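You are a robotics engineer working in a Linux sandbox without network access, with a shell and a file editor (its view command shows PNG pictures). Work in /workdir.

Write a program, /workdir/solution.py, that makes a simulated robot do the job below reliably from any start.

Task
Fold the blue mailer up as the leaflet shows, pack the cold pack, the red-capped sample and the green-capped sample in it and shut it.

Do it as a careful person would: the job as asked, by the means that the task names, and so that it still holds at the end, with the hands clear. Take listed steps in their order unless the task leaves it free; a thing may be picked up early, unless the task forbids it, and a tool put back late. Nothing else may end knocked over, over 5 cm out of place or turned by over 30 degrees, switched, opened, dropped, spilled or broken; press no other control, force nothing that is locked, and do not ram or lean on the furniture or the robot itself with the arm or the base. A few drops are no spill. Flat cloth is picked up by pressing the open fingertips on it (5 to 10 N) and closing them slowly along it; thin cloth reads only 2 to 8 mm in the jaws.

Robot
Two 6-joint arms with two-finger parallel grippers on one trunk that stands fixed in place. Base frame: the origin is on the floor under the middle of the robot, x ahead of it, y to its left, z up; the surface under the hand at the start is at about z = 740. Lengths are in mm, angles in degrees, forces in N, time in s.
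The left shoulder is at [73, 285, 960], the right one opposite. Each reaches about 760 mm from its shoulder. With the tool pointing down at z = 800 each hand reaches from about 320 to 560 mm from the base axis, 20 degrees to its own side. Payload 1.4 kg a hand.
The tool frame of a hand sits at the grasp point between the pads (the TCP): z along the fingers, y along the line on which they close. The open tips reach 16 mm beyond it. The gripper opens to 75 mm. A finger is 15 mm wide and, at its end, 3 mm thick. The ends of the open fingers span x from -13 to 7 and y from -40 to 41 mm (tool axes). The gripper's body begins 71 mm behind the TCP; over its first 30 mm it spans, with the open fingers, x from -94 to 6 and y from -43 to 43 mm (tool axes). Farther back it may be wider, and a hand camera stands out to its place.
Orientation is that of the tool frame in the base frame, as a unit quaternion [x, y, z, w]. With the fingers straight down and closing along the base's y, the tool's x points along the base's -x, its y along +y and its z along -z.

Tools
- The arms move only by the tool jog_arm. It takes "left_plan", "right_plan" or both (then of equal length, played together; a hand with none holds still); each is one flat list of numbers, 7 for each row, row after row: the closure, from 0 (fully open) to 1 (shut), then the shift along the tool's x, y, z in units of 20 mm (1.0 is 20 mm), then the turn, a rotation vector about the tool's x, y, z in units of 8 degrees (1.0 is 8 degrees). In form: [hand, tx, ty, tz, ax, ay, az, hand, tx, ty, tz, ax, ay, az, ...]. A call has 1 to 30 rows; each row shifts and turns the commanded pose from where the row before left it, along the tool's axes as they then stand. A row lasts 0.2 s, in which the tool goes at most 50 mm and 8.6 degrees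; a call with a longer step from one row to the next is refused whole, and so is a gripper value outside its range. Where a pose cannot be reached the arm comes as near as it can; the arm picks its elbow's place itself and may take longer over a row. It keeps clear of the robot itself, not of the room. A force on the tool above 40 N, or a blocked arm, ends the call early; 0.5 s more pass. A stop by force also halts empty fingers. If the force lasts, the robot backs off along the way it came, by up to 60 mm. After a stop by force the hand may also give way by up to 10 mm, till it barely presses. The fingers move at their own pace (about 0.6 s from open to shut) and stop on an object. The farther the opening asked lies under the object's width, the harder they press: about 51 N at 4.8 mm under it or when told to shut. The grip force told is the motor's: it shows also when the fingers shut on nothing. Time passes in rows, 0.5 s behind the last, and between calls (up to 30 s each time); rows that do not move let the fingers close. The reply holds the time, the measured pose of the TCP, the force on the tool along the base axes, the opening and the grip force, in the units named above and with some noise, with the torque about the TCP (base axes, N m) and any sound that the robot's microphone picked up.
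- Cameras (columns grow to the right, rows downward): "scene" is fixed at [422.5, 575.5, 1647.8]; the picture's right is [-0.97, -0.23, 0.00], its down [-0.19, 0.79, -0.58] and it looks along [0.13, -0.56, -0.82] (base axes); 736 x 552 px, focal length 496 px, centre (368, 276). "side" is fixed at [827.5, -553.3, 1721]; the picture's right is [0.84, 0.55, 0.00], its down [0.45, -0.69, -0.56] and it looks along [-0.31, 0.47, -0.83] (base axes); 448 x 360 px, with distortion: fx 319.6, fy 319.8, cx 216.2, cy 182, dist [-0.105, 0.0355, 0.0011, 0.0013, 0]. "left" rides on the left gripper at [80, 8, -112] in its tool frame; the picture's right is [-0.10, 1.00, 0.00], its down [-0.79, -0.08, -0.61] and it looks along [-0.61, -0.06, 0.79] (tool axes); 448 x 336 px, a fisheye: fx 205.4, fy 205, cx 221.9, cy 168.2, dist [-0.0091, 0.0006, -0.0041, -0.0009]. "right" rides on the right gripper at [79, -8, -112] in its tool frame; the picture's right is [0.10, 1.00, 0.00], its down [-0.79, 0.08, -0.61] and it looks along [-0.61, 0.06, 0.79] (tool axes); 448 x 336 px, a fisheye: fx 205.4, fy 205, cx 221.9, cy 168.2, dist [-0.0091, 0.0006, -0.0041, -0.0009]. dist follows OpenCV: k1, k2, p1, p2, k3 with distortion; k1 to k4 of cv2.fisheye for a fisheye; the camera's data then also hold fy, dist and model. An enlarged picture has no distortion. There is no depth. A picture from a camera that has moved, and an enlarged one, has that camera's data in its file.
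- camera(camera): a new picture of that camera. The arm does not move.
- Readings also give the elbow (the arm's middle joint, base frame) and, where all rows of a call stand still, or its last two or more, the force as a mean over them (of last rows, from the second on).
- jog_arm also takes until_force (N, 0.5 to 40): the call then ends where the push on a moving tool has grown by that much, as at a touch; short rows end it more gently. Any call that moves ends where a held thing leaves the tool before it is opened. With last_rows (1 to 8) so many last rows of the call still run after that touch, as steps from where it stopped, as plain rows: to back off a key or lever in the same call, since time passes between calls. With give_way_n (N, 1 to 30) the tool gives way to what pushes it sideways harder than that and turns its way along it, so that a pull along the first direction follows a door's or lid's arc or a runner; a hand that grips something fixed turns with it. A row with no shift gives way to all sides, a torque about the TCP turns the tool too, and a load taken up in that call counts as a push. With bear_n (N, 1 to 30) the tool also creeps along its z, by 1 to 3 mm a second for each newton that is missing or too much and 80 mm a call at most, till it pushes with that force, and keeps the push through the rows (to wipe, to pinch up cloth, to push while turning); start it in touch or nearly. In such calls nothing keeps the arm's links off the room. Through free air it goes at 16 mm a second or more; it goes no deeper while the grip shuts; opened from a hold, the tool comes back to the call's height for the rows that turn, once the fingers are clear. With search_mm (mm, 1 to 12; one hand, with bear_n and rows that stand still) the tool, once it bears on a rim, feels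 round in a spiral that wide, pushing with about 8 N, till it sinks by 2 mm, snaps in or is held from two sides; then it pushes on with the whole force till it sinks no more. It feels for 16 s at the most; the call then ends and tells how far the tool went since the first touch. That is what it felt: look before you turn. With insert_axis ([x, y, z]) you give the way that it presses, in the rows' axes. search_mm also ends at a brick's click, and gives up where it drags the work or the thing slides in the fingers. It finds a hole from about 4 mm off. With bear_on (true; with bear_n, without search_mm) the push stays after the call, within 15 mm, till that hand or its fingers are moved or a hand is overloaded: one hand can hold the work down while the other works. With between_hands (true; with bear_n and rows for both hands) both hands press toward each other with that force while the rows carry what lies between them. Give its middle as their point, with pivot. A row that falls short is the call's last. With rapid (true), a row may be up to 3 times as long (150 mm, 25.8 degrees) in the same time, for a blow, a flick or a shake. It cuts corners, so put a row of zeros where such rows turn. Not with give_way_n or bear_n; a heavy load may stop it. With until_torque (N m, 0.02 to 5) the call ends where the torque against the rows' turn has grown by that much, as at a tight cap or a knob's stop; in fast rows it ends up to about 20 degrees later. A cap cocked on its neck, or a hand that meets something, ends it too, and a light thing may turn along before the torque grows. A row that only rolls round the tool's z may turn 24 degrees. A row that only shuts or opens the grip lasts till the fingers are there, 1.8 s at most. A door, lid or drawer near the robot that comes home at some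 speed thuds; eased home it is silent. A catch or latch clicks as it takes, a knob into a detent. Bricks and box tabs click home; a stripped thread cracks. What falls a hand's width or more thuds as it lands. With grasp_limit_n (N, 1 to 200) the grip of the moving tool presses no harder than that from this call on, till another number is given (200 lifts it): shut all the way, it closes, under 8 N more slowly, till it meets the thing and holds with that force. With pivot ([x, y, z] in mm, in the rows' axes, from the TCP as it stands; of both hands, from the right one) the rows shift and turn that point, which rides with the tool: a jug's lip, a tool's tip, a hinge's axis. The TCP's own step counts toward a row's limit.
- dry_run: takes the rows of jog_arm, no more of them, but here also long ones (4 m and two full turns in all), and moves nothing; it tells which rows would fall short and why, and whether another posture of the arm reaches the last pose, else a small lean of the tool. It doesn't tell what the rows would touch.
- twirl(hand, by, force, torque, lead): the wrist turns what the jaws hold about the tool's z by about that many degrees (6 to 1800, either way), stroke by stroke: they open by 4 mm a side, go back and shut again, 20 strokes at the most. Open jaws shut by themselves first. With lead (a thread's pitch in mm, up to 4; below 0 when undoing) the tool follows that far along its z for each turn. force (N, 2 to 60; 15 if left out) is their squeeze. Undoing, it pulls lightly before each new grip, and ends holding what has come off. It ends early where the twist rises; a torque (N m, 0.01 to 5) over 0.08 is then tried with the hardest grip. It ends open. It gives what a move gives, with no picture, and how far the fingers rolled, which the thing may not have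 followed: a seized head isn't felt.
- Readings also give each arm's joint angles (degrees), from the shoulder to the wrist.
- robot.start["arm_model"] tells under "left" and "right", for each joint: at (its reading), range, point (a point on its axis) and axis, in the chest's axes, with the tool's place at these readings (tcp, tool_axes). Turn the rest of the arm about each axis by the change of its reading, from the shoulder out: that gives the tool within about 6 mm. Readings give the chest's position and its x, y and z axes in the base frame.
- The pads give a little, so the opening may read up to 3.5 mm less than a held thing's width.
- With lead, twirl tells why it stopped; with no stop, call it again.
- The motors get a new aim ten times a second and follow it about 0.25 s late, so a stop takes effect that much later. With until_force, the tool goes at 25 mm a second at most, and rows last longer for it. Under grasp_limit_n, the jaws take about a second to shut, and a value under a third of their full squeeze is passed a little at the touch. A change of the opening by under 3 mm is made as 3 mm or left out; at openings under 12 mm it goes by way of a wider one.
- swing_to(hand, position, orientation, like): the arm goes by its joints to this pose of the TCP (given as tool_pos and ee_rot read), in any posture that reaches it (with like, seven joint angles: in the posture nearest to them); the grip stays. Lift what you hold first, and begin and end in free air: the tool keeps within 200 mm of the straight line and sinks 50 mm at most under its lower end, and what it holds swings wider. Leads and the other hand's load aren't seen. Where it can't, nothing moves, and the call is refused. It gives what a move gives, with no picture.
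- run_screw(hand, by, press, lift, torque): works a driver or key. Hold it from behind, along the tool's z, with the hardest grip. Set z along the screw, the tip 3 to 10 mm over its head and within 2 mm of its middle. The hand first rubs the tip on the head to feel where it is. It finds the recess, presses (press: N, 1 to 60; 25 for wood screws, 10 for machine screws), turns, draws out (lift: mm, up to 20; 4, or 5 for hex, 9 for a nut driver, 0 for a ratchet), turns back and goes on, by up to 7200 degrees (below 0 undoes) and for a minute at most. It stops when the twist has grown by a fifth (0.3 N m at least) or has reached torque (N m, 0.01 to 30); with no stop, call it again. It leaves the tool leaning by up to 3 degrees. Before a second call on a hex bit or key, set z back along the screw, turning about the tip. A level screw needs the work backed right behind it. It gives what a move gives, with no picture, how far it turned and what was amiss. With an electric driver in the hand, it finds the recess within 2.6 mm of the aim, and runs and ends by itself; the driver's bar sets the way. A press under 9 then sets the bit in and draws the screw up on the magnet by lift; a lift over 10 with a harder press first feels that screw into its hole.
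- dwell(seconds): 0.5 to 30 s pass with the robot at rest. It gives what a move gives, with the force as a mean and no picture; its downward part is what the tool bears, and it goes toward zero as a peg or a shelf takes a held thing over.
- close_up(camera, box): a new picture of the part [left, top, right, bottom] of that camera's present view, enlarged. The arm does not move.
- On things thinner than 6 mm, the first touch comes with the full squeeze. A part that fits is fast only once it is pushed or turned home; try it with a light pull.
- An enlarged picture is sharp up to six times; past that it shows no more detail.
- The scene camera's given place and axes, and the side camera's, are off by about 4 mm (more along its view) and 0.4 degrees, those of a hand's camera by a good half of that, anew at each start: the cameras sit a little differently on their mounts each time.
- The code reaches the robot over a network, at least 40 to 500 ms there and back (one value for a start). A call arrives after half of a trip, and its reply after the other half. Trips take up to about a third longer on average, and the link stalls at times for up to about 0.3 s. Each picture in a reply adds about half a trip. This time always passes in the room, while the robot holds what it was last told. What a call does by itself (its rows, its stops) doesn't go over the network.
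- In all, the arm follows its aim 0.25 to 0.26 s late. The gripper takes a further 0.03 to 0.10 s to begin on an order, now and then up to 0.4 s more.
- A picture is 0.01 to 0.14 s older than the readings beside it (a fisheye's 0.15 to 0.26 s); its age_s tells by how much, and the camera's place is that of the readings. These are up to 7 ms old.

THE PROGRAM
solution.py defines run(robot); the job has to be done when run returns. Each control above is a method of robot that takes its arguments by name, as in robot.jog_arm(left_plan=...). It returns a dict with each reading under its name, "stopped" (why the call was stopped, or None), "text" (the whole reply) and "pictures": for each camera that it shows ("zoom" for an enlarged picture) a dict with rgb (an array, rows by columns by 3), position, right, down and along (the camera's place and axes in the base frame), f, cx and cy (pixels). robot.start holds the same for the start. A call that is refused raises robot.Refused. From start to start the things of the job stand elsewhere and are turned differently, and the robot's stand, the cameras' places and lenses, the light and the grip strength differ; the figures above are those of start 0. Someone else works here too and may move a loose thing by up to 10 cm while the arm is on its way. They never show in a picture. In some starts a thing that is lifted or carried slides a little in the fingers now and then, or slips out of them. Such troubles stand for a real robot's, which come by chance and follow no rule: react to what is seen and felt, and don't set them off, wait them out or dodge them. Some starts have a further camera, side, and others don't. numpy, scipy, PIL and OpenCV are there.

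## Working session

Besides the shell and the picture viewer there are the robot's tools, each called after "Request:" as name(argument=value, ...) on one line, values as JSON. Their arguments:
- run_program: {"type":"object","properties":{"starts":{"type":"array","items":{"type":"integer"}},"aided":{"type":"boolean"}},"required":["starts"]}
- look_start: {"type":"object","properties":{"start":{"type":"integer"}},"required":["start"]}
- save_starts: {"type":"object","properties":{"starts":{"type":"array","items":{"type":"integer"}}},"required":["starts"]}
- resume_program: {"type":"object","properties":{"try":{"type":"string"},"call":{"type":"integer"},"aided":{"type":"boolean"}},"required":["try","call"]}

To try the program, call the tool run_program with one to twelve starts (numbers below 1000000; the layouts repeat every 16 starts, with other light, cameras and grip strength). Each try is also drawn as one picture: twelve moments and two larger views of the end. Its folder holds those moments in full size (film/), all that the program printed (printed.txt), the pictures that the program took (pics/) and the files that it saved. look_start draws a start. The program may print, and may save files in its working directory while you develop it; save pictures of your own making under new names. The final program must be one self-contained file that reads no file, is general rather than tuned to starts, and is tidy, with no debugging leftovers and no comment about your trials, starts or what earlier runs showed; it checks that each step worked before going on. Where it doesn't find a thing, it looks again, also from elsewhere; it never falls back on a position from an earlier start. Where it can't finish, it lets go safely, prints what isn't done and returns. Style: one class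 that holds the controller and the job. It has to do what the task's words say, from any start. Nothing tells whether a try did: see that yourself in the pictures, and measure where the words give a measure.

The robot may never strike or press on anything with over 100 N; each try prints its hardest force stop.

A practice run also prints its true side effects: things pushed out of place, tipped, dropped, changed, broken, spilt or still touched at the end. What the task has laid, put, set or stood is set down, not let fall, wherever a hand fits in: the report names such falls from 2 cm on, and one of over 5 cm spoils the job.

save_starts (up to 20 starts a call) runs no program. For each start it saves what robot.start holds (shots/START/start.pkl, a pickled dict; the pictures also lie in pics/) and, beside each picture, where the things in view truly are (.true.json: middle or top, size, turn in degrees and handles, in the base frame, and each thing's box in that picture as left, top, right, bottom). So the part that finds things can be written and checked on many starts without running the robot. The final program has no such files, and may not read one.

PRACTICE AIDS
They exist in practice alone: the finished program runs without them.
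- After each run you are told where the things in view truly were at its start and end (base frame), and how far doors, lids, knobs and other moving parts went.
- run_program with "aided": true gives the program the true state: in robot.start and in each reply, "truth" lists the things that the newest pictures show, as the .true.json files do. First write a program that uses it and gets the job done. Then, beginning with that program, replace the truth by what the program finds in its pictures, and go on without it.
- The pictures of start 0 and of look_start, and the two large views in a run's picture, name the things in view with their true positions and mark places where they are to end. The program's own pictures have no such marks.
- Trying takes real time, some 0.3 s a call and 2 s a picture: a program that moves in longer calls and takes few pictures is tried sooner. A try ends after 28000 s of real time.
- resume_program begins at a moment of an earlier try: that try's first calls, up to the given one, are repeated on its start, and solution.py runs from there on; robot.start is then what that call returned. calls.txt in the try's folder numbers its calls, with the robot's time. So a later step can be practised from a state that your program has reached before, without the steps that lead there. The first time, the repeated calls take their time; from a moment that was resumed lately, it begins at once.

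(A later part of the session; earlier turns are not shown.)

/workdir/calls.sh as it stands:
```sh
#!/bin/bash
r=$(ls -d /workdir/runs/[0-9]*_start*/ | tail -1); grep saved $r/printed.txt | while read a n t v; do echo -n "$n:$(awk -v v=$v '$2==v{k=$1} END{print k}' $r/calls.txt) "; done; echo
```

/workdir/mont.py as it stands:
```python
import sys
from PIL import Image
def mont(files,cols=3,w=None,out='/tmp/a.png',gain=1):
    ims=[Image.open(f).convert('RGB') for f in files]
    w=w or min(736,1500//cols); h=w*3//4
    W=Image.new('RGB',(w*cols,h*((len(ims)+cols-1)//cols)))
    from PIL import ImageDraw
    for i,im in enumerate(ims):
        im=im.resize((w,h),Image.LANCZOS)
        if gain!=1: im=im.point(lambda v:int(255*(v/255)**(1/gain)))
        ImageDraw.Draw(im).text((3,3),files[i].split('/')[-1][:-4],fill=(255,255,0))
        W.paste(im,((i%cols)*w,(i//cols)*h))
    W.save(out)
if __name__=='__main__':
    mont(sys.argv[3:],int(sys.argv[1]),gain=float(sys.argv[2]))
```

```bash
cd /workdir; ls
```

```text
__pycache__
calls.sh
core.py
ctl.py
e1.py
fing.py
fitfk.py
geo.py
geo0.py
id1.py
id2.py
id3.py
id4.py
id5.py
id6.py
ik1.py
job.py
kin.py
last.sh
lib0.py
mont.py
pics
rect.py
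runs
shots
solution.py
start0
t1.py
t2.py
vis0.py
```

```bash
cd /workdir; cat core.py geo.py ctl.py
```

```text
import cv2
import numpy as np
from scipy.optimize import least_squares
from scipy.spatial.transform import Rotation

HANDS = ("left", "right")
SIDE = {"left": 1, "right": -1}
TABLE = 740.0


def vec(*a):
    return np.array(a, float)


def turn(v):
    """Rotation matrix of a rotation vector in radians."""
    return cv2.Rodrigues(np.asarray(v, float))[0]


def log_turn(R):
    return Rotation.from_matrix(R).as_rotvec()


def about(axis, degrees):
    """Rotation (or a stack of them) about a coordinate axis."""
    a = np.radians(degrees)
    c, s = np.cos(a), np.sin(a)
    i, j = (axis + 1) % 3, (axis + 2) % 3
    R = np.zeros(np.shape(a) + (3, 3))
    R[..., axis, axis] = 1
    R[..., i, i] = R[..., j, j] = c
    R[..., j, i], R[..., i, j] = s, -s
    return R


def rx(a):
    return about(0, a)


def ry(a):
    return about(1, a)


def rz(a):
    return about(2, a)


def apply(R, v):
    return (R @ np.asarray(v, float)[..., None])[..., 0]


DOWN = np.diag([-1.0, 1.0, -1.0])

# Arm: joint axes and links with the upper arm upright and the forearm and the tool pointing ahead.
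AXES = (2, 1, 1, 1, 2, 0)
LINKS = vec([20, 0, 41], [0, 0, 264], [245, 0, 60], [74, 0, 0], [35.3, 0, 0], [131, 0, -44])
FLANGE = vec([0, 0, 1], [0, 1, 0], [-1, 0, 0])
LOW, HIGH = vec(-148, -88, -88, -88, -88, -118), vec(148, 118, 85, 88, 88, 118)


def forward(hand, q, joints=False):
    """Nominal tool pose at the joint angles q (degrees; may be a stack)."""
    p, R, places = vec(60, 300 * SIDE[hand], 919), np.eye(3), []
    for i in range(6):
        R = R @ about(AXES[i], q[..., i])
        p = p + R @ LINKS[i]
        places.append(p)
    return (p, R @ FLANGE, places) if joints else (p, R @ FLANGE)


def inverse(hand, p, R):
    """Nominal joint angles of a tool pose (may be a stack), and by how many degrees they keep within reach."""
    w = p - apply(R, (44, 0, 166.3)) - (60, 300 * SIDE[hand], 960)
    yaw = np.degrees(np.arctan2(w[..., 1], w[..., 0]))
    M = rz(-yaw) @ R @ FLANGE.T
    pitch = np.arctan2(-M[..., 2, 0], M[..., 0, 0])
    pitch = np.where(pitch < -2, pitch + 2 * np.pi, pitch)
    sway = np.degrees(np.arcsin(np.clip(M[..., 1, 0], -1, 1)))
    roll = np.degrees(np.arctan2(-M[..., 1, 2], M[..., 1, 1]))
    out, up = np.hypot(w[..., 0], w[..., 1]) - 20 - 74 * np.cos(pitch), w[..., 2] + 74 * np.sin(pitch)
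    fore = np.hypot(245, 60)
    c = (out ** 2 + up ** 2 - 264 ** 2 - fore ** 2) / (2 * 264 * fore)
    bend = np.arccos(np.clip(c, -1, 1))
    shoulder = np.degrees(np.arctan2(out, up) - np.arctan2(fore * np.sin(bend), 264 + fore * np.cos(bend)))
    elbow = np.degrees(bend - np.arctan2(245, 60))
    q = np.stack([yaw, shoulder, elbow, np.degrees(pitch) - shoulder - elbow, sway, roll], -1)
    room = np.minimum(np.minimum(q - LOW, HIGH - q).min(-1), np.where(c < 1, np.degrees(bend) - 12, -12 - 500 * (c - 1)))
    return q, room


GAIN = vec(80, 80, 80, 10, 10, 10) * 1000 * np.pi / 180


def levers(hand, q, point):
    """Torque at each joint (N mm) for each newton along x, y, z at a point of the tool."""
    p, R, places, axes = vec(60, 300 * SIDE[hand], 919), np.eye(3), [], []
    for i in range(6):
        R = R @ about(AXES[i], q[..., i])
        places.append(p + 0 * R[..., 0])
        axes.append(R[..., AXES[i]])
        p = p + R @ LINKS[i]
    p = p + apply(R @ FLANGE, point)
    return np.stack([np.cross(a, p - o) for a, o in zip(axes, places)], -2)


def side_tool(s, rise, yaw=0, roll=0, pitch=0):
    """A tool that comes from side s at this rise; yaw swings it away from the robot, roll turns its back down, pitch points it ahead."""
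    return rz(-s * yaw) @ ry(-pitch) @ rx(-s * (90 - rise)) @ rz(s * roll) @ DOWN


def extent(R, n):
    """How far the shut fingertips stand out from their middle along n."""
    return 5.75 * abs(R[:, 0] @ n) + 2 * abs(R[:, 1] @ n)


UP = vec(0, 0, 1)
# The blank: each panel's parent, its crease (a point and the axis) and its outline, as it lies flat.
PANELS = {"floor": (None, None, None, [(-61.5, -98.3), (61.5, -98.3), (61.5, 98.3), (-61.5, 98.3)]),
          "front": ("floor", (-61.5, 0), (0, 1), [(-61.5, 95.6), (-134.4, 95.6), (-134.4, 11), (-126.6, 7.8), (-123.4, 0), (-126.6, -7.8), (-134.4, -11), (-134.4, -95.6), (-61.5, -95.6)]),
          "back": ("floor", (61.5, 0), (0, -1), [(61.5, -95.6), (134.5, -95.6), (134.5, 95.6), (61.5, 95.6)]),
          "lid": ("back", (134.5, 0), (0, -1), [(134.5, -88), (255.5, -88), (255.5, 88), (134.5, 88)]),
          "tuck": ("lid", (255.5, 0), (0, -1), [(255.5, -83.6), (300, -83.6), (316, -77), (322.4, -61), (322.4, 61), (316, 77), (300, 83.6), (255.5, 83.6)])}
for _s in (1, -1):
    for _name, _parent, _y, _edge in (
            ("front ear", "front", 95, [(-65, 95), (-69, 152.4), (-116, 152.4), (-130.4, 127.6), (-132.8, 95)]),
            ("back ear", "back", 95, [(132.8, 95), (130.4, 127.6), (116, 152.4), (69, 152.4), (65, 95)]),
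            ("wing", "lid", 88, [(248.8, 88), (226.8, 152.4), (189.6, 152.4), (167, 135.6), (151, 119.6), (142, 105.6), (138.4, 88)]),
            ("outer", "floor", 98.3, [(62.8, 98.3), (62.8, 171.3), (-62.8, 171.3), (-62.8, 98.3)]),
            ("top", ("outer", _s), 171.3, [(60, 171.3), (60, 178), (-60, 178), (-60, 171.3)]),
            ("inner", ("top", _s), 178, [(59, 178), (56, 250), (-56, 250), (-59, 178)])):
        PANELS[_name, _s] = (_parent, (0, _y * _s), (_s, 0), [(x, y * _s) for x, y in _edge[::_s]])


def lie(panel, folds):
    """Rotation and shift that take a panel's middle plane from the flat blank to its place in the box frame."""
    parent, point, axis, _ = PANELS[panel]
    if parent is None:
        return np.eye(3), vec(0, 0, 1.5)
    R, t = lie(parent, folds)
    Q, o = turn(vec(*axis, 0) * np.radians(folds.get(panel, 0))), vec(*point, 0)
    return R @ Q, t + R @ (o - Q @ o)
from core import *
from scipy.spatial import cKDTree
from functools import lru_cache
@lru_cache(None)
def hand_cloud(h,gap):
    P=[];N=[]
    def add(n,*p): P.append(p); N.append(n)
    for f in (1,-1):
        for z in (16,11,5,-2,-9,-16,-23,-29,-35,-40,-45,-52,-62):
            xb=np.interp(-z,(-16,35,45,52),(-5.5,-52,-70,-95)); t=np.interp(-z,(-16,13,55),(2,6,23))
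            for x in np.linspace(xb,6,max(2,int((6-xb)/8))):
                for y in (0,t): add('tip' if z>0 else 'fing',x,f*(gap/2+y),z,0)
    for x in np.linspace(-94,6,11):
        for y in np.linspace(-43,43,10):
            for z in (-62,-74,-86): add('body',x,y,z,0)
    for z in np.arange(-100,-170,-15): add('motor',-44,0,z,30)
    for x in np.arange(-20,75,8): add('stalk',x,8*SIDE[h],-114,6)
    add('cam',82,8*SIDE[h],-114,17)
    return np.array(P),np.array(N)
def cloud(h,p,R,gap,q):
    P,N=hand_cloud(h,round(gap/3)*3); W=np.c_[p+(P[:,:3]-(0,0,16))@R.T,P[:,3]]
    t,_,pl=forward(h,q,True); off=p-R[:,2]*16-t; A=[];M=[]
    for a,b,r,n in ((pl[0],pl[1],42,'upper'),(pl[1],pl[2],38,'fore'),(pl[2],pl[3],40,'wrist')):
        for u in np.linspace(0,1,10): A.append([*(a+(b-a)*u+off),r]); M.append(n)
    return np.r_[W,A],np.r_[N,M]
def between(a,b):
    (A,an),(B,bn)=a,b; D=np.linalg.norm(A[:,None,:3]-B[None,:,:3],axis=2)-A[:,None,3]-B[None,:,3]; i,j=np.unravel_index(D.argmin(),D.shape)
    return D[i,j],f'{an[i]}/{bn[j]}'
def to_panel(L,panel,folds):
    Q,t=lie(panel,folds); u=(L[:,:3]-t)@Q; V=np.array(PANELS[panel][3],float); E=np.roll(V,-1,0)-V
    w=u[:,None,:2]-V; k=np.clip((w*E).sum(2)/(E*E).sum(1),0,1); d=np.linalg.norm(w-k[...,None]*E,axis=2).min(1)
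    inside=(((V[:,1]>u[:,1:2])!=(V[:,1]+E[:,1]>u[:,1:2]))&(u[:,:1]<V[:,0]+(u[:,1:2]-V[:,1])/(E[:,1]+1e-9)*E[:,0])).sum(1)%2==1
    return np.hypot(np.where(inside,0,d),np.maximum(abs(u[:,2])-1.5,0))-L[:,3]
def near(a,c,B,folds,limit=6,tips=False):
    A,N=a; L=np.c_[(A[:,:3]-c)@B,A[:,3]]; keep=np.ones(len(N),bool) if tips else N!='tip'; L,N=L[keep],N[keep]; o={}
    z=L[:,2]-L[:,3]
    if z.min()<limit: o['table/'+N[z.argmin()]]=z.min()
    for k in PANELS:
        d=to_panel(L,k,folds)
        if d.min()<limit: o[(k if isinstance(k,str) else k[0]+'+-'[k[1]<0])+'/'+N[d.argmin()]]=d.min()
    return o
from core import *
import vis0, pickle, os, sys
from PIL import Image
np.set_printoptions(precision=1, suppress=True, linewidth=200)
TIP = vec(0, 0, 16)
class Trouble(Exception): pass
def frame(cam): return np.array([cam['right'],cam['down'],cam['along']]).T
def tool(z,x=(-1,0,0),y=None):
    z=vec(*z);z/=np.linalg.norm(z)
    if y is not None: x=np.cross(y,z)
    x=vec(*x);x=x-z*(x@z);x/=np.linalg.norm(x)
    return np.array([x,np.cross(z,x),z]).T
def sag(hand,q):
    p,R,pl=forward(hand,q,True)
    g=np.zeros(q.shape); c=p+apply(R,(-40,0,-90)); yaw=rz(q[...,0])
    ax=yaw[...,:,1]
    g[...,3]=np.sum(np.cross(c-pl[2],(0,0,-1))*ax,-1)/150
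    g[...,4]=np.sum(np.cross(c-pl[3],(0,0,-1))*(yaw@ry(q[...,1:4].sum(-1)))[...,:,2],-1)/150
    return g
class Control:
    def __init__(s,robot):
        s.robot=robot; s.now=robot.start
        s.cal={h:np.zeros(22) for h in HANDS}
        s.friction={h:vec(.22,.9,.55,.5,.5,.45) for h in HANDS}; s.bias={h:np.zeros(6) for h in HANDS}
        s.want={};s.slip={};s.aim={};s.gap={};s.goal={};s.push={}
        if 'left_tool_pos' in s.now:
          for h in HANDS: s.resync(h); s.gap[h]=75.
    def reading(s,h): return vec(*s.now[h+'_tool_pos']),Rotation.from_quat(s.now[h+'_ee_rot']).as_matrix()
    def angles(s,h): return inverse(h,*s.reading(h))[0]
    def resync(s,h):
        s.push[h]=np.zeros(3); s.aim[h]=s.reading(h); s.want[h]=s.angles(h); s.slip[h]=np.zeros(6); s.goal[h]=s.model(h,s.want[h],s.slip[h])
    def model(s,h,q,slip,x=None):
        x=s.cal[h] if x is None else x
        p,R=forward(h,q+x[:6]+x[18]*sag(h,q)-slip*x[[19,20,20,21,21,21]]); Q=turn(np.radians(x[9:12])); o=vec(400,0,TABLE)
        R=Q@R
        return apply(Q,p-o)+o+x[6:9]+apply(R,TIP),R
    def pose(s,h): return s.model(h,s.angles(h),s.slip[h])
    def solve(s,h,p,R):
        x=s.cal[h]; Q=turn(np.radians(x[9:12])); o=vec(400,0,TABLE)
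        q,_=inverse(h,apply(Q.T,p-apply(R,TIP)-o-x[6:9])+o,Q.T@R)
        q=q-x[:6]-x[18]*sag(h,q)
        return q,np.minimum(_+8,inverse(h,*forward(h,q))[1])
    def swing(s,h,p,R):
        q,room=s.solve(h,p,R); a,B=forward(h,q)
        s.now=s.robot.swing_to(hand=h,position=a.tolist(),orientation=Rotation.from_matrix(B).as_quat().tolist())
        s.push[h]=np.zeros(3); s.aim[h]=(a,B); s.want[h]=q; s.slip[h]=np.clip((q-s.angles(h))/s.friction[h],-1,1); s.goal[h]=(p,R)
    def move(s,speed=150,grip=None,**paths):
        "paths: per hand a list of (tip, R, gap)"
        dense={h:[] for h in paths}; last={h:(*s.goal[h],s.gap[h],s.push[h]) for h in paths}
        paths={h:[k if len(k)>3 else (*k,np.zeros(3)) for k in v] for h,v in paths.items()}
        for k in range(max(map(len,paths.values()))):
            nxt={h:v[min(k,len(v)-1)] for h,v in paths.items()}
            w={h:log_turn(last[h][1].T@nxt[h][1]) for h in paths}
            n=max(1,*(int(np.ceil(max(np.linalg.norm(nxt[h][0]-last[h][0])/(speed*.2),np.linalg.norm(nxt[h][3]-last[h][3])/2.5,np.degrees(np.linalg.norm(w[h]))/min(6,speed/8))-1e-6)) for h in paths))
            for h in paths:
                a,b=last[h],nxt[h]
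                dense[h]+=[(a[0]+(b[0]-a[0])*t,a[1]@turn(w[h]*t),a[2]+(b[2]-a[2])*t,a[3]+(b[3]-a[3])*t) for t in np.arange(1,n+1)/n]
            last=nxt
        plans={};states={}
        for h,v in dense.items():
            q,room=s.solve(h,np.array([k[0] for k in v]),np.array([k[1] for k in v]))
            if room.min()<1: raise Trouble(f'{h} hand out of reach {room.min():.0f} {v[room.argmin()][0]} {q[room.argmin()]}')
            q=q+apply(levers(h,q,TIP),np.array([k[3] for k in v]))/GAIN
            want,slip,(p,R)=s.want[h],s.slip[h],s.aim[h]; plans[h]=[]; states[h]=[]
            for qk,k in zip(q,v):
                slip=np.clip(slip+(qk-want)/.15,-1,1); want=qk
                a,B=forward(h,np.clip(qk+slip*(s.friction[h]+s.cal[h][[19,20,20,21,21,21]])+s.bias[h],LOW,HIGH))
                d=R.T@(a-p); w=log_turn(R.T@B)
                d*=min(1,49/(np.linalg.norm(d)+1e-9)); w*=min(1,np.radians(8.5)/(np.linalg.norm(w)+1e-9))
                plans[h].append([1-k[2]/75,*(d/20),*(np.degrees(w)/8)]); p,R=p+R@d,R@turn(w)
                states[h].append((want,slip,(p,R),k))
        s.audit(states)
        n=len(plans[h]); size=int(np.ceil(n/np.ceil(n/30)))
        for i in range(0,n,size):
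            s.now=s.robot.jog_arm(**{h+'_plan':[float(x) for r in v[i:i+size] for x in r] for h,v in plans.items()},**({'grasp_limit_n':grip} if grip else {}))
            s.heard()
            for h in plans:
                s.want[h],s.slip[h],s.aim[h],k=states[h][min(i+size,n)-1]; s.goal[h]=k[:2]; s.gap[h]=k[2]; s.push[h]=k[3]
            if s.now['stopped']:
                for h in plans: s.resync(h)
                raise Trouble('stopped: '+str(s.now['stopped']))
    def fit_arm(s,h,q,slip,pos,Rc,mp,mR):
        def res(x):
            p,R=s.model(h,q,slip,x); Rt=Rc@(turn(np.radians(x[15:18]))@mR).T; pt=pos+apply(Rt,TIP-mp-x[12:15])
            return np.r_[((pt-p)/.6).ravel(),(np.degrees(log_turn(Rt@R.transpose(0,2,1)))/.15).ravel(),(x-x0)/sd]
        x0=np.r_[np.zeros(18),.6,.18,.05,.08]; sd=np.r_[[3]*6,[6]*3,[1]*3,[4]*3,[.3]*3,.4,.06,.04,.04]
        r=least_squares(res,x0,loss='soft_l1',f_scale=2); s.cal[h]=r.x
        return r.fun[:len(q)*3].reshape(-1,3).std(0)*.6
SH={'right front ear':'rfe','left front ear':'lfe','right back ear':'rbe','left back ear':'lbe','front wall':'F','back wall':'B','left outer wall':'lo','right outer wall':'ro','left wall top':'lt','right wall top':'rt','left inner wall':'li','right inner wall':'ri','lid':'lid','tuck flap':'tuck','left lid wing':'lw','right lid wing':'rw'}
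class Dev(Control):
    def __init__(s,robot,load=None):
        super().__init__(robot); s.n=0; s.log=open('log.txt','w')
        s.cams=dict(robot.start['pictures'])
        if load: s.__dict__.update(pickle.load(open(load,'rb')))
        else: s.box()
    def save(s,name):
        pickle.dump({k:v for k,v in s.__dict__.items() if k not in('robot','log','n')},open(name+'.pkl','wb')); print('saved',name,'t',s.now['time_s'])
    folds={}
    def heard(s):
        for l in s.now['text'].split('\n'):
            if l.strip() and not l.startswith(('time_s','left_','right_','chest','left joints allow','right joints allow','truth')): print('  >>',s.now['time_s'],l[:250],file=s.log,flush=True)
    def audit(s,states):
        import geo
        real=cmd=(999,''); n=len(next(iter(states.values())))
        for i in sorted({*range(0,n,3),n-1}):
            st={h:states[h][i][2:] if h in states else (s.aim[h],(*s.goal[h],s.gap[h])) for h in HANDS}
            real=min(real,geo.between(*[geo.cloud(h,*k[:3],s.solve(h,*k[:2])[0]) for h,(a,k) in st.items()]))
            cmd=min(cmd,geo.between(*[geo.cloud(h,a[0]+a[1]@TIP,a[1],k[2],inverse(h,*a)[0]) for h,(a,k) in st.items()]))
        if min(real,cmd)[0]<40: print(f'  hands {real[0]:.0f} {real[1]} cmd {cmd[0]:.0f} {cmd[1]}',file=s.log,flush=True)
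        if real[0]<2: raise Trouble('hands would meet '+real[1])
    def things(s): return {x['name']:x for x in s.now.get('truth',[])}
    def box(s):
        m=s.things().get('blue mailer')
        if not m: return
        t=s.things(); P=[(0,0)]; Q=[m['centre'][:2]]
        for k,p in (('front wall',(-61.5,0)),('back wall',(61.5,0)),('left outer wall',(0,98.3)),('right outer wall',(0,-98.3))):
            if 'blue mailer '+k in t: P.append(p); Q.append(t['blue mailer '+k]['pivot'][:2])
        P,Q=np.array(P)@(1,1j),np.array(Q)@(1,1j); w=((Q-Q.mean())*(P-P.mean()).conj()).sum()+3000*np.exp(1j*np.radians(m['yaw']+90)); w/=abs(w); c=Q.mean()-w*P.mean()
        s.c=vec(c.real,c.imag,740); s.B=rz(np.degrees(np.angle(w)))
    def K(s,p,R,gap=0,finger=0,F=(0,0,0)):
        R=s.B@R; return s.c+s.B@vec(*p)-R[:,1]*finger*gap/2,R,gap,s.B@vec(*F)
    def force(s,h):
        q=s.angles(h); w=1/(s.friction[h]*GAIN); return np.linalg.lstsq(levers(h,q,TIP)*w[:,None],(inverse(h,*s.aim[h])[0]-q)*GAIN*w,rcond=None)[0]
    def say(s,tag='',hands=HANDS):
        t=s.things(); m=t.get('blue mailer',{}); o=f"{s.now['time_s']:.0f} {tag}"
        for h in hands:
            p,R=s.pose(h); o+=f" {h[0]}{s.B.T@(p-s.c)} e{p-s.goal[h][0]} F{s.force(h)}"
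        o+=' '+' '.join(f"{v}={t['blue mailer '+k]['now']:.0f}" for k,v in SH.items() if 'blue mailer '+k in t and abs(t['blue mailer '+k]['now'])>.5)
        if m: o+=f" box{np.array(m['centre']).astype(int)} {m['yaw']+90:.0f} t{m.get('tilt')}"
        print(o,file=s.log,flush=True)
    def cu(s,n,P=(0,0,30),w=200,c='scene'):
        cam=s.cams[c]; P=s.c+s.B@vec(*P); u,v=vis0.project(cam,P); w=w*cam['f']/((P-cam['position'])@cam['along'])
        H,Wd=cam['rgb'].shape[:2]
        r=s.robot.close_up(camera=c,box=[max(0,int(u-w)),max(0,int(v-w*.75)),min(Wd,int(u+w)),min(H,int(v+w*.75))])
        s.n+=1; Image.fromarray(r['pictures']['zoom']['rgb']).save(f'v{s.n:02d}_{n}.png')
    def snap(s,n,c):
        r=s.robot.camera(camera=c); s.n+=1; Image.fromarray(r['pictures'][c]['rgb']).save(f'v{s.n:02d}_{n}.png')
    def oldcal(s,run):
        st,log=pickle.load(open(f'/workdir/runs/{run}.pkl','rb'))
        for h in HANDS:
            D=[]
            for e in log:
                if 'fit' not in e or e['h']!=h: continue
                r=e['r'];p=np.array(r[h+'_tool_pos']);R=Rotation.from_quat(r[h+'_ee_rot']).as_matrix()
                q=inverse(h,p,R)[0]; qc=inverse(h,*e['cmd'])[0]; c=e['pic']
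                D.append((q,np.clip((qc-q)/s.friction[h],-1,1),e['fit'][0],e['fit'][1],R.T@(c['position']-p),R.T@frame(c)))
            q,sl,pos,Rc,mp,mR=map(np.array,zip(*D))
            print(h,s.fit_arm(h,q,sl,pos,Rc,mp.mean(0),Rotation.from_matrix(mR).mean().as_matrix()),s.cal[h].round(2).tolist(),file=s.log)
            s.resync(h)
```

```bash
cd /workdir; cat job.py; cat solution.py; cat last.sh
```

```text
from ctl import *
OTHER={'left':'right','right':'left'}
TN={'front':'front wall','back':'back wall','lid':'lid','tuck':'tuck flap'}
for _s,_n in((1,'left'),(-1,'right')):
    for a,b in(('front ear','front ear'),('back ear','back ear'),('wing','lid wing'),('outer','outer wall'),('top','wall top'),('inner','inner wall')): TN[a,_s]=_n+' '+b
def cs(a): return np.cos(np.radians(a)),np.sin(np.radians(a))
def crease(k,a,rest=0): return k*max(0,min(a-rest,.38*a+3.5))
class Job(Dev):
    def ang(s,k): return s.things().get('blue mailer '+TN[k],{}).get('now',np.nan)
    def wait(s,t): s.now=s.robot.dwell(seconds=t)
    def go(s,h,speed,*w): s.move(speed,**{h:list(w)})
    def tip(s,h,finger=0):
        p,R=s.pose(h); return s.B.T@(p+R[:,1]*finger*s.now[h+'_finger_gap']/2-s.c)
    def room(s,h,*w): return s.solve(h,np.array([k[0] for k in w]),np.array([k[1] for k in w]))[1].min()
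    def travel(s,h,w,speed=250):
        a,b=s.solve(h,*s.goal[h])[0],s.solve(h,*w[:2])[0]; n=max(1,int(np.abs(b-a).max()/6)); p0,g0=s.goal[h][0],s.gap[h]
        T=np.arange(1,n)/n
        J=[(*s.model(h,a+(b-a)*t,0*a),g0+(w[2]-g0)*t) for t in T]+[w]
        L=[(p0+(w[0]-p0)*t,*k[1:]) for t,k in zip(T,J)]+[w]
        s.go(h,speed,*(L if s.room(h,*L)>2 else J))
    def rise(s,h,z,out=0):
        p,R=s.goal[h]; s.go(h,150,(p,R,s.gap[h]),(vec(p[0],p[1]+out*SIDE[h],max(p[2],TABLE+z)),R,s.gap[h]))
    def reaching(s,h,make,pitches=(0,8,16,24,32,40)):
        r=[s.room(h,*make(p)) for p in pitches]
        return make(pitches[next((i for i,v in enumerate(r) if v>12),int(np.argmax(r)))])
    def hold(s,h,x,y,force=18,rise=70,pitch=0,roll=0,against=(0,0),high=130):
        def make(p):
            R=side_tool(SIDE[h],rise,roll=roll,pitch=pitch+p); low=3+extent(R,UP)
            return [s.K((x,y,high),R),s.K((x,y,low+12),R),s.K((x,y,low),R),s.K((x,y,low),R,F=(*against,-force))]
        w=s.reaching(h,make); s.travel(h,w[0]); s.go(h,150,w[1]); s.go(h,30,*w[2:])
    def braced(s,h,speed,*w):
        o=OTHER[h]; down=s.push[o][2]
        s.move(speed,**{h:list(w),o:[(*s.goal[o],s.gap[o],vec(*-.8*k[3][:2],down)) for k in w]})
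    def park(s,h,z=170):
        s.rise(h,z); s.travel(h,(vec(330,300*SIDE[h],TABLE+190),DOWN,s.gap[h]))
    def press_to(s,h,w,m,n=3):
        "push on along m till the tip is there"
        m=s.B@m; p,R,gap,F=w
        for i in range(n):
            miss=(p-s.pose(h)[0])@m
            if abs(miss)<1: break
            J=levers(h,s.angles(h),TIP)@m; F=F+m*np.clip(miss/np.radians(J@(J/GAIN)),-2,2); s.braced(h,60,(p,R,gap,F))
        return F@m
    def hook(s,h,o,d,L,k,rest,angles,tilts=(30,8),wide=55,leans=(0,8,16,24,32),sunk=0,grab=2):
        "o: point on the crease, d: the way the flap lies"
        o,d=vec(*o,0),vec(*d,0); cam=vec(-1,0,0) if d[1] else vec(0,SIDE[h],0)
        def K(u,z,fu=0,fz=0,gap=wide,tilt=tilts[1]):
            R=turn(np.cross(UP,cam)*np.radians(p))@tool(-UP*cs(tilt)[0]-d*cs(tilt)[1],cam)
            return s.K(o+d*u+UP*(z+5.75*abs(R[2,0])+.3),R,gap,np.sign(R[:,1]@d),d*fu+UP*fz)
        def at(a,load=1,gap=None,out=0):
            c,n=cs(a); tilt=np.interp(a,(35,82),tilts); push=load*np.interp(a,(0,40,80),(grab,grab*.75,0)); b=cs(max(a,90-tilt)); deep=min(16,L*n+sunk)
            t=load*crease(k,a,rest)/(L-np.interp(a,(80,95),(0,13)))
            return K(L*c+1.5*n-deep*b[0]+out,L*n+1.5-1.5*c-deep*b[1],-push*c-t*n,-push*n+t*c,np.interp(a,(60,90),(wide,32)) if gap is None else gap,tilt)
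        for p in leans:
            if s.room(h,K(L+10,90),*map(at,angles))>12: break
        return K,at
    def pry(s,h,name,o,d,L,k,top):
        K,at=s.hook(h,o,d,L,k,0,(10,45,90,top))
        s.travel(h,K(L+10,110)); miss=lambda:(s.pose(h)[0]-s.goal[h][0])@s.B@vec(*d,0)
        for N in (7,8,6,7):
            s.go(h,150,K(L+8,12)); s.go(h,30,K(L+6,0),K(L+6,0,0,-3)); s.braced(h,20,K(L,0,-4,-3),K(L,0,-N-2,-3))
            rho=L+miss(); s.say('in',[h]); arc=lambda a,N=N:K(rho*cs(a)[0],rho*cs(a)[1],-N*cs(a)[0],-N*cs(a)[1])
            s.braced(h,35,*map(arc,(0,7,14,21,28,35))); s.say('35',[h])
            s.braced(h,60,arc(35,0),K(L+8,L*.6),K(L+10,10,tilt=30)); s.say('rest',[])
            s.braced(h,30,K(L+8,0,tilt=30),K(L+8,0,0,-2,tilt=30),K(L-7,0,-2,-2,tilt=30))
            s.braced(h,35,*map(at,range(12,83,7))); s.say('82',[h])
            if s.ang(name)+(s.ang(('top',name[1])) if name[0]=='inner' else 0)>40: return at
            s.go(h,100,K(0,L+10),K(L+8,L))
        raise Trouble('flap did not lift')
    def over(s,h,at,d,a0,top,hold=6):
        for u,v in ((a0,60),(60,90),(90,105),(105,120),(120,135),(135,top)):
            if v>u: s.braced(h,40,*map(at,np.linspace(max(u,a0),v,5))); s.say(f"{v} {s.push[h]} {s.now[OTHER[h]+'_force']}",[h])
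        f=s.press_to(h,at(top),-vec(*d,0)*cs(top)[1]+UP*cs(top)[0]); s.wait(hold); s.say(f'held {f:.1f}',[h]); s.cu('top')
        s.braced(h,60,*[at(a,max(0,(a-88)/(top-88)),32) for a in np.linspace(top,72,10)]); s.rise(h,120); s.say('done',[])
    def drag(s,h,d):
        p,R=s.goal[h]; F=s.push[h]; d=vec(*d,0); pull=d/np.linalg.norm(d)*-F[2]*.6
        s.go(h,40,(p,R,0,F+pull),(p+d,R,0,F+pull),(p+d,R,0,F)); s.box(); s.say(f"dragged {s.c} {s.now[h+'_force']}",[h])
    def wall(s,h,a0,top=147):
        e=SIDE[h]
        K,at=s.hook(h,(-61.5,-24*e),(-1,0),73,8.5,a0,(a0,90,top),(4,2),leans=(30,),grab=2.5)
        w=at(a0,0,out=12); s.travel(h,(w[0]+UP*90,*w[1:])); s.go(h,100,w); s.over(h,at,(-1,0),a0,top)
    def ear(s,h,top=160,wall=84,hold=6,z=38,rho=44):
        e=SIDE[h]; R=side_tool(e,90,roll=40,pitch=8)
        def at(a,clear=0,dz=0):
            Q,t=lie(('front ear',e),{'front':wall,('front ear',e):a}); m=Q[:,2]
            return s.K(t+Q@vec(-61.5-z,e*(95+rho),-1.5-clear-extent(R,m))+UP*dz,R,0,F=m*(0 if clear else 35*np.interp(a,(0,90,170),(.15,1,1.7))/rho)),m
        s.travel(h,at(0,16,80)[0]); s.go(h,100,at(0,16)[0]); s.go(h,50,*[at(a)[0] for a in np.linspace(0,top,20)]); s.say('top',[h])
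        f=s.press_to(h,*at(top)); s.wait(hold); s.say(f'held {f:.1f}',[h]); s.cu('ear')
        s.go(h,60,*[at(a,2)[0] for a in np.linspace(top,70,10)]); s.rise(h,120); s.say('done',[])
    def strip(s,h):
        e=SIDE[h]; at=s.pry(h,('inner',e),(0,e*175),(0,e),75,40,82); w=at(82,1,0); s.move(40,15,**{h:[w]}); s.wait(.5); s.say(f"pinched {s.now[h+'_finger_gap']}",[h])
        pitch=np.degrees(np.arcsin((s.B.T@w[1])[0,2]))
        def on(al,phi,gap=0,out=0):
            Q,t=lie(('inner',e),{('outer',e):al,('top',e):(phi-al)/2,('inner',e):(phi-al)/2})
            return s.K(t+Q@vec(0,e*(235+out),0),side_tool(e,phi,pitch=pitch),gap)
        s.go(h,50,*[on(al,np.interp(al,(0,40,80),(82,62,62))) for al in range(5,81,5)]); s.say('up',[h]); s.wait(3); s.cu('strip')
        s.go(h,60,on(65,58),on(50,54)); s.go(h,60,on(50,54,30),on(50,54,30,40)); s.say('done',[])
    def lift(s,h,name,top,p0,pitch,x,a=(82,88),grip=10,hold=3):
        "raise a wall by its pinched ear"
        e=SIDE[h]; ear=name+' ear',e; M=100
        def on(t,gap=0,load=1):
            k=t/top; Q,o=lie(ear,{name:t,ear:a[0]+(a[1]-a[0])*k}); p=p0+(pitch-p0)*k; n=e*-Q[:,2]; z=vec(cs(p)[1],0,-cs(p)[0]); z-=n*(z@n)
            R=tool(z,y=n*e*e); R=tool(z,y=n*np.sign(n[1])); P=o+Q@vec(x,e*143,0)
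            r=(P-vec(np.sign(x)*61.5,P[1],1.5)); T=np.cross((0,-np.sign(x),0),r)/(r@r)
            return s.K(P+R[:,2]*6,R,gap,F=load*T*M*np.interp(t,(0,90),(.15,1)))
        s.go(h,40,on(0,30,0)); s.move(40,grip,**{h:[on(0,0,0)]}); s.wait(.6); s.say(f"pinched {s.now[h+'_finger_gap']} {s.now[h+'_finger_force']}",[h])
        for t0,t1 in((0,top/3),(top/3,top*2/3),(top*2/3,top)):
            s.go(h,30,*map(on,np.linspace(t0,t1,6))); s.say(f'{t1:.0f} dq{inverse(h,*s.aim[h])[0]-s.angles(h)}',[h])
        s.wait(hold); return on
import sys; sys.path.insert(0,'/workdir')
from job import *
def run(robot):
    s=Job(robot,load='/workdir/runs/045_start6/s3.pkl'); K=s.K
    try:
        s.rise('right',30); s.hold('right',20,-84,15,rise=58,roll=10,high=30); s.save('s')
        s.wall('left',17); s.save('s3')
        s.ear('left'); s.cu('done'); s.save('s4')
    except Trouble as e: print(e)
#!/bin/bash
r=$(ls -d /workdir/runs/[0-9]*_start*/ | tail -1); echo $r; grep -v '^left \[\|^right \[' $r/log.txt | sed 's/\[ */[/g; s/  */ /g'
if [ -n "$1" ]; then python3 /workdir/mont.py $1 1.5 $r/v*.png; fi
/workdir/calls.sh
```

```bash
cd /workdir; ./last.sh 3; ls runs/050_start6; ls pics start0/pics
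```

```text
/workdir/runs/050_start6/
109 60 [3.1 0. 0.7] [1.6, -2.4, 16.4] l[-71.5 -21.3 50.8] e[-0.4 2. -1.6] F[2.7 0.3 1.9] lfe=11 F=57 box[400 62 741] 0 t0
111 90 [5. 0. 0.] [1.2, -2.2, 16.1] l[-36.3 -22.5 61.2] e[10.7 1.3 -0.9] F[3.1 1.1 1.7] lfe=12 F=97 box[400 62 741] 0 t0
113 105 [5.9 0. -1.6] [3.8, -1.5, 16.6] l[-21.1 -22.2 59.7] e[11.1 1.5 -0.9] F[3.9 1.1 1.3] lfe=12 rbe=1 F=112 lo=-3 ro=1 rw=1 box[401 62 743] -1 t1
115 120 [6. 0. -3.5] [2.1, -3.2, 17.5] l[-6.5 -20.7 52.2] e[11.8 3.1 -3.1] F[3.7 1.1 -0.5] rfe=-1 lfe=3 rbe=1 F=127 lo=-2 ro=1 rw=1 box[401 62 742] -1 t0
117 135 [5.5 0. -5.5] [0.1, -1.6, 16.5] l[1.2 -19.7 45.3] e[7.4 4.1 -1.2] F[3.8 0.2 -3.3] rfe=-3 lfe=-2 rbe=1 F=136 rw=1 box[401 62 741] -1 t0
118 147 [4.6 0. -7.1] [-1.7, -1.1, 14.6] l[4.8 -19.7 40.1] e[3.3 4.1 2.6] F[4.3 -1. -8. ] rfe=-14 lfe=-16 rbe=1 F=142 rw=1 box[401 62 741] -1 t0
125 held 8.4 l[5.4 -19.8 39.4] e[3.9 4. 1.9] F[4.2 -1. -8. ] rfe=-17 lfe=-20 rbe=1 F=143 rw=1 box[401 62 741] -1 t0
130 done rfe=-5 lfe=-5 rbe=1 F=84 rw=1 box[401 62 741] -1 t0
145 top l[-50.5 61.1 40.6] e[-7.1 4.8 -1. ] F[-0.4 -1.3 -2.9] rfe=-5 lfe=159 rbe=1 F=67 lt=1 li=1 box[401 62 741] -1 t0
154 held 0.3 l[-43.3 58.6 42.3] e[0.1 2.4 0.7] F[0.1 -0.1 1.2] rfe=-5 lfe=152 rbe=1 F=67 lt=1 box[401 62 741] -1 t0
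158 done rfe=-5 lfe=88 rbe=1 F=68 lt=1 li=1 box[401 62 741] -1 t0
s:47 s3:59 s4:69 
calls.txt
film
film.png
log.txt
pics
printed.txt
s.pkl
s3.pkl
s4.pkl
solution.py
v01_top.png
v02_ear.png
v03_done.png
pics:

start0/pics:
000_left.json
000_left.png
000_right.json
000_right.png
000_scene.json
000_scene.png
000_side.json
000_side.png
```

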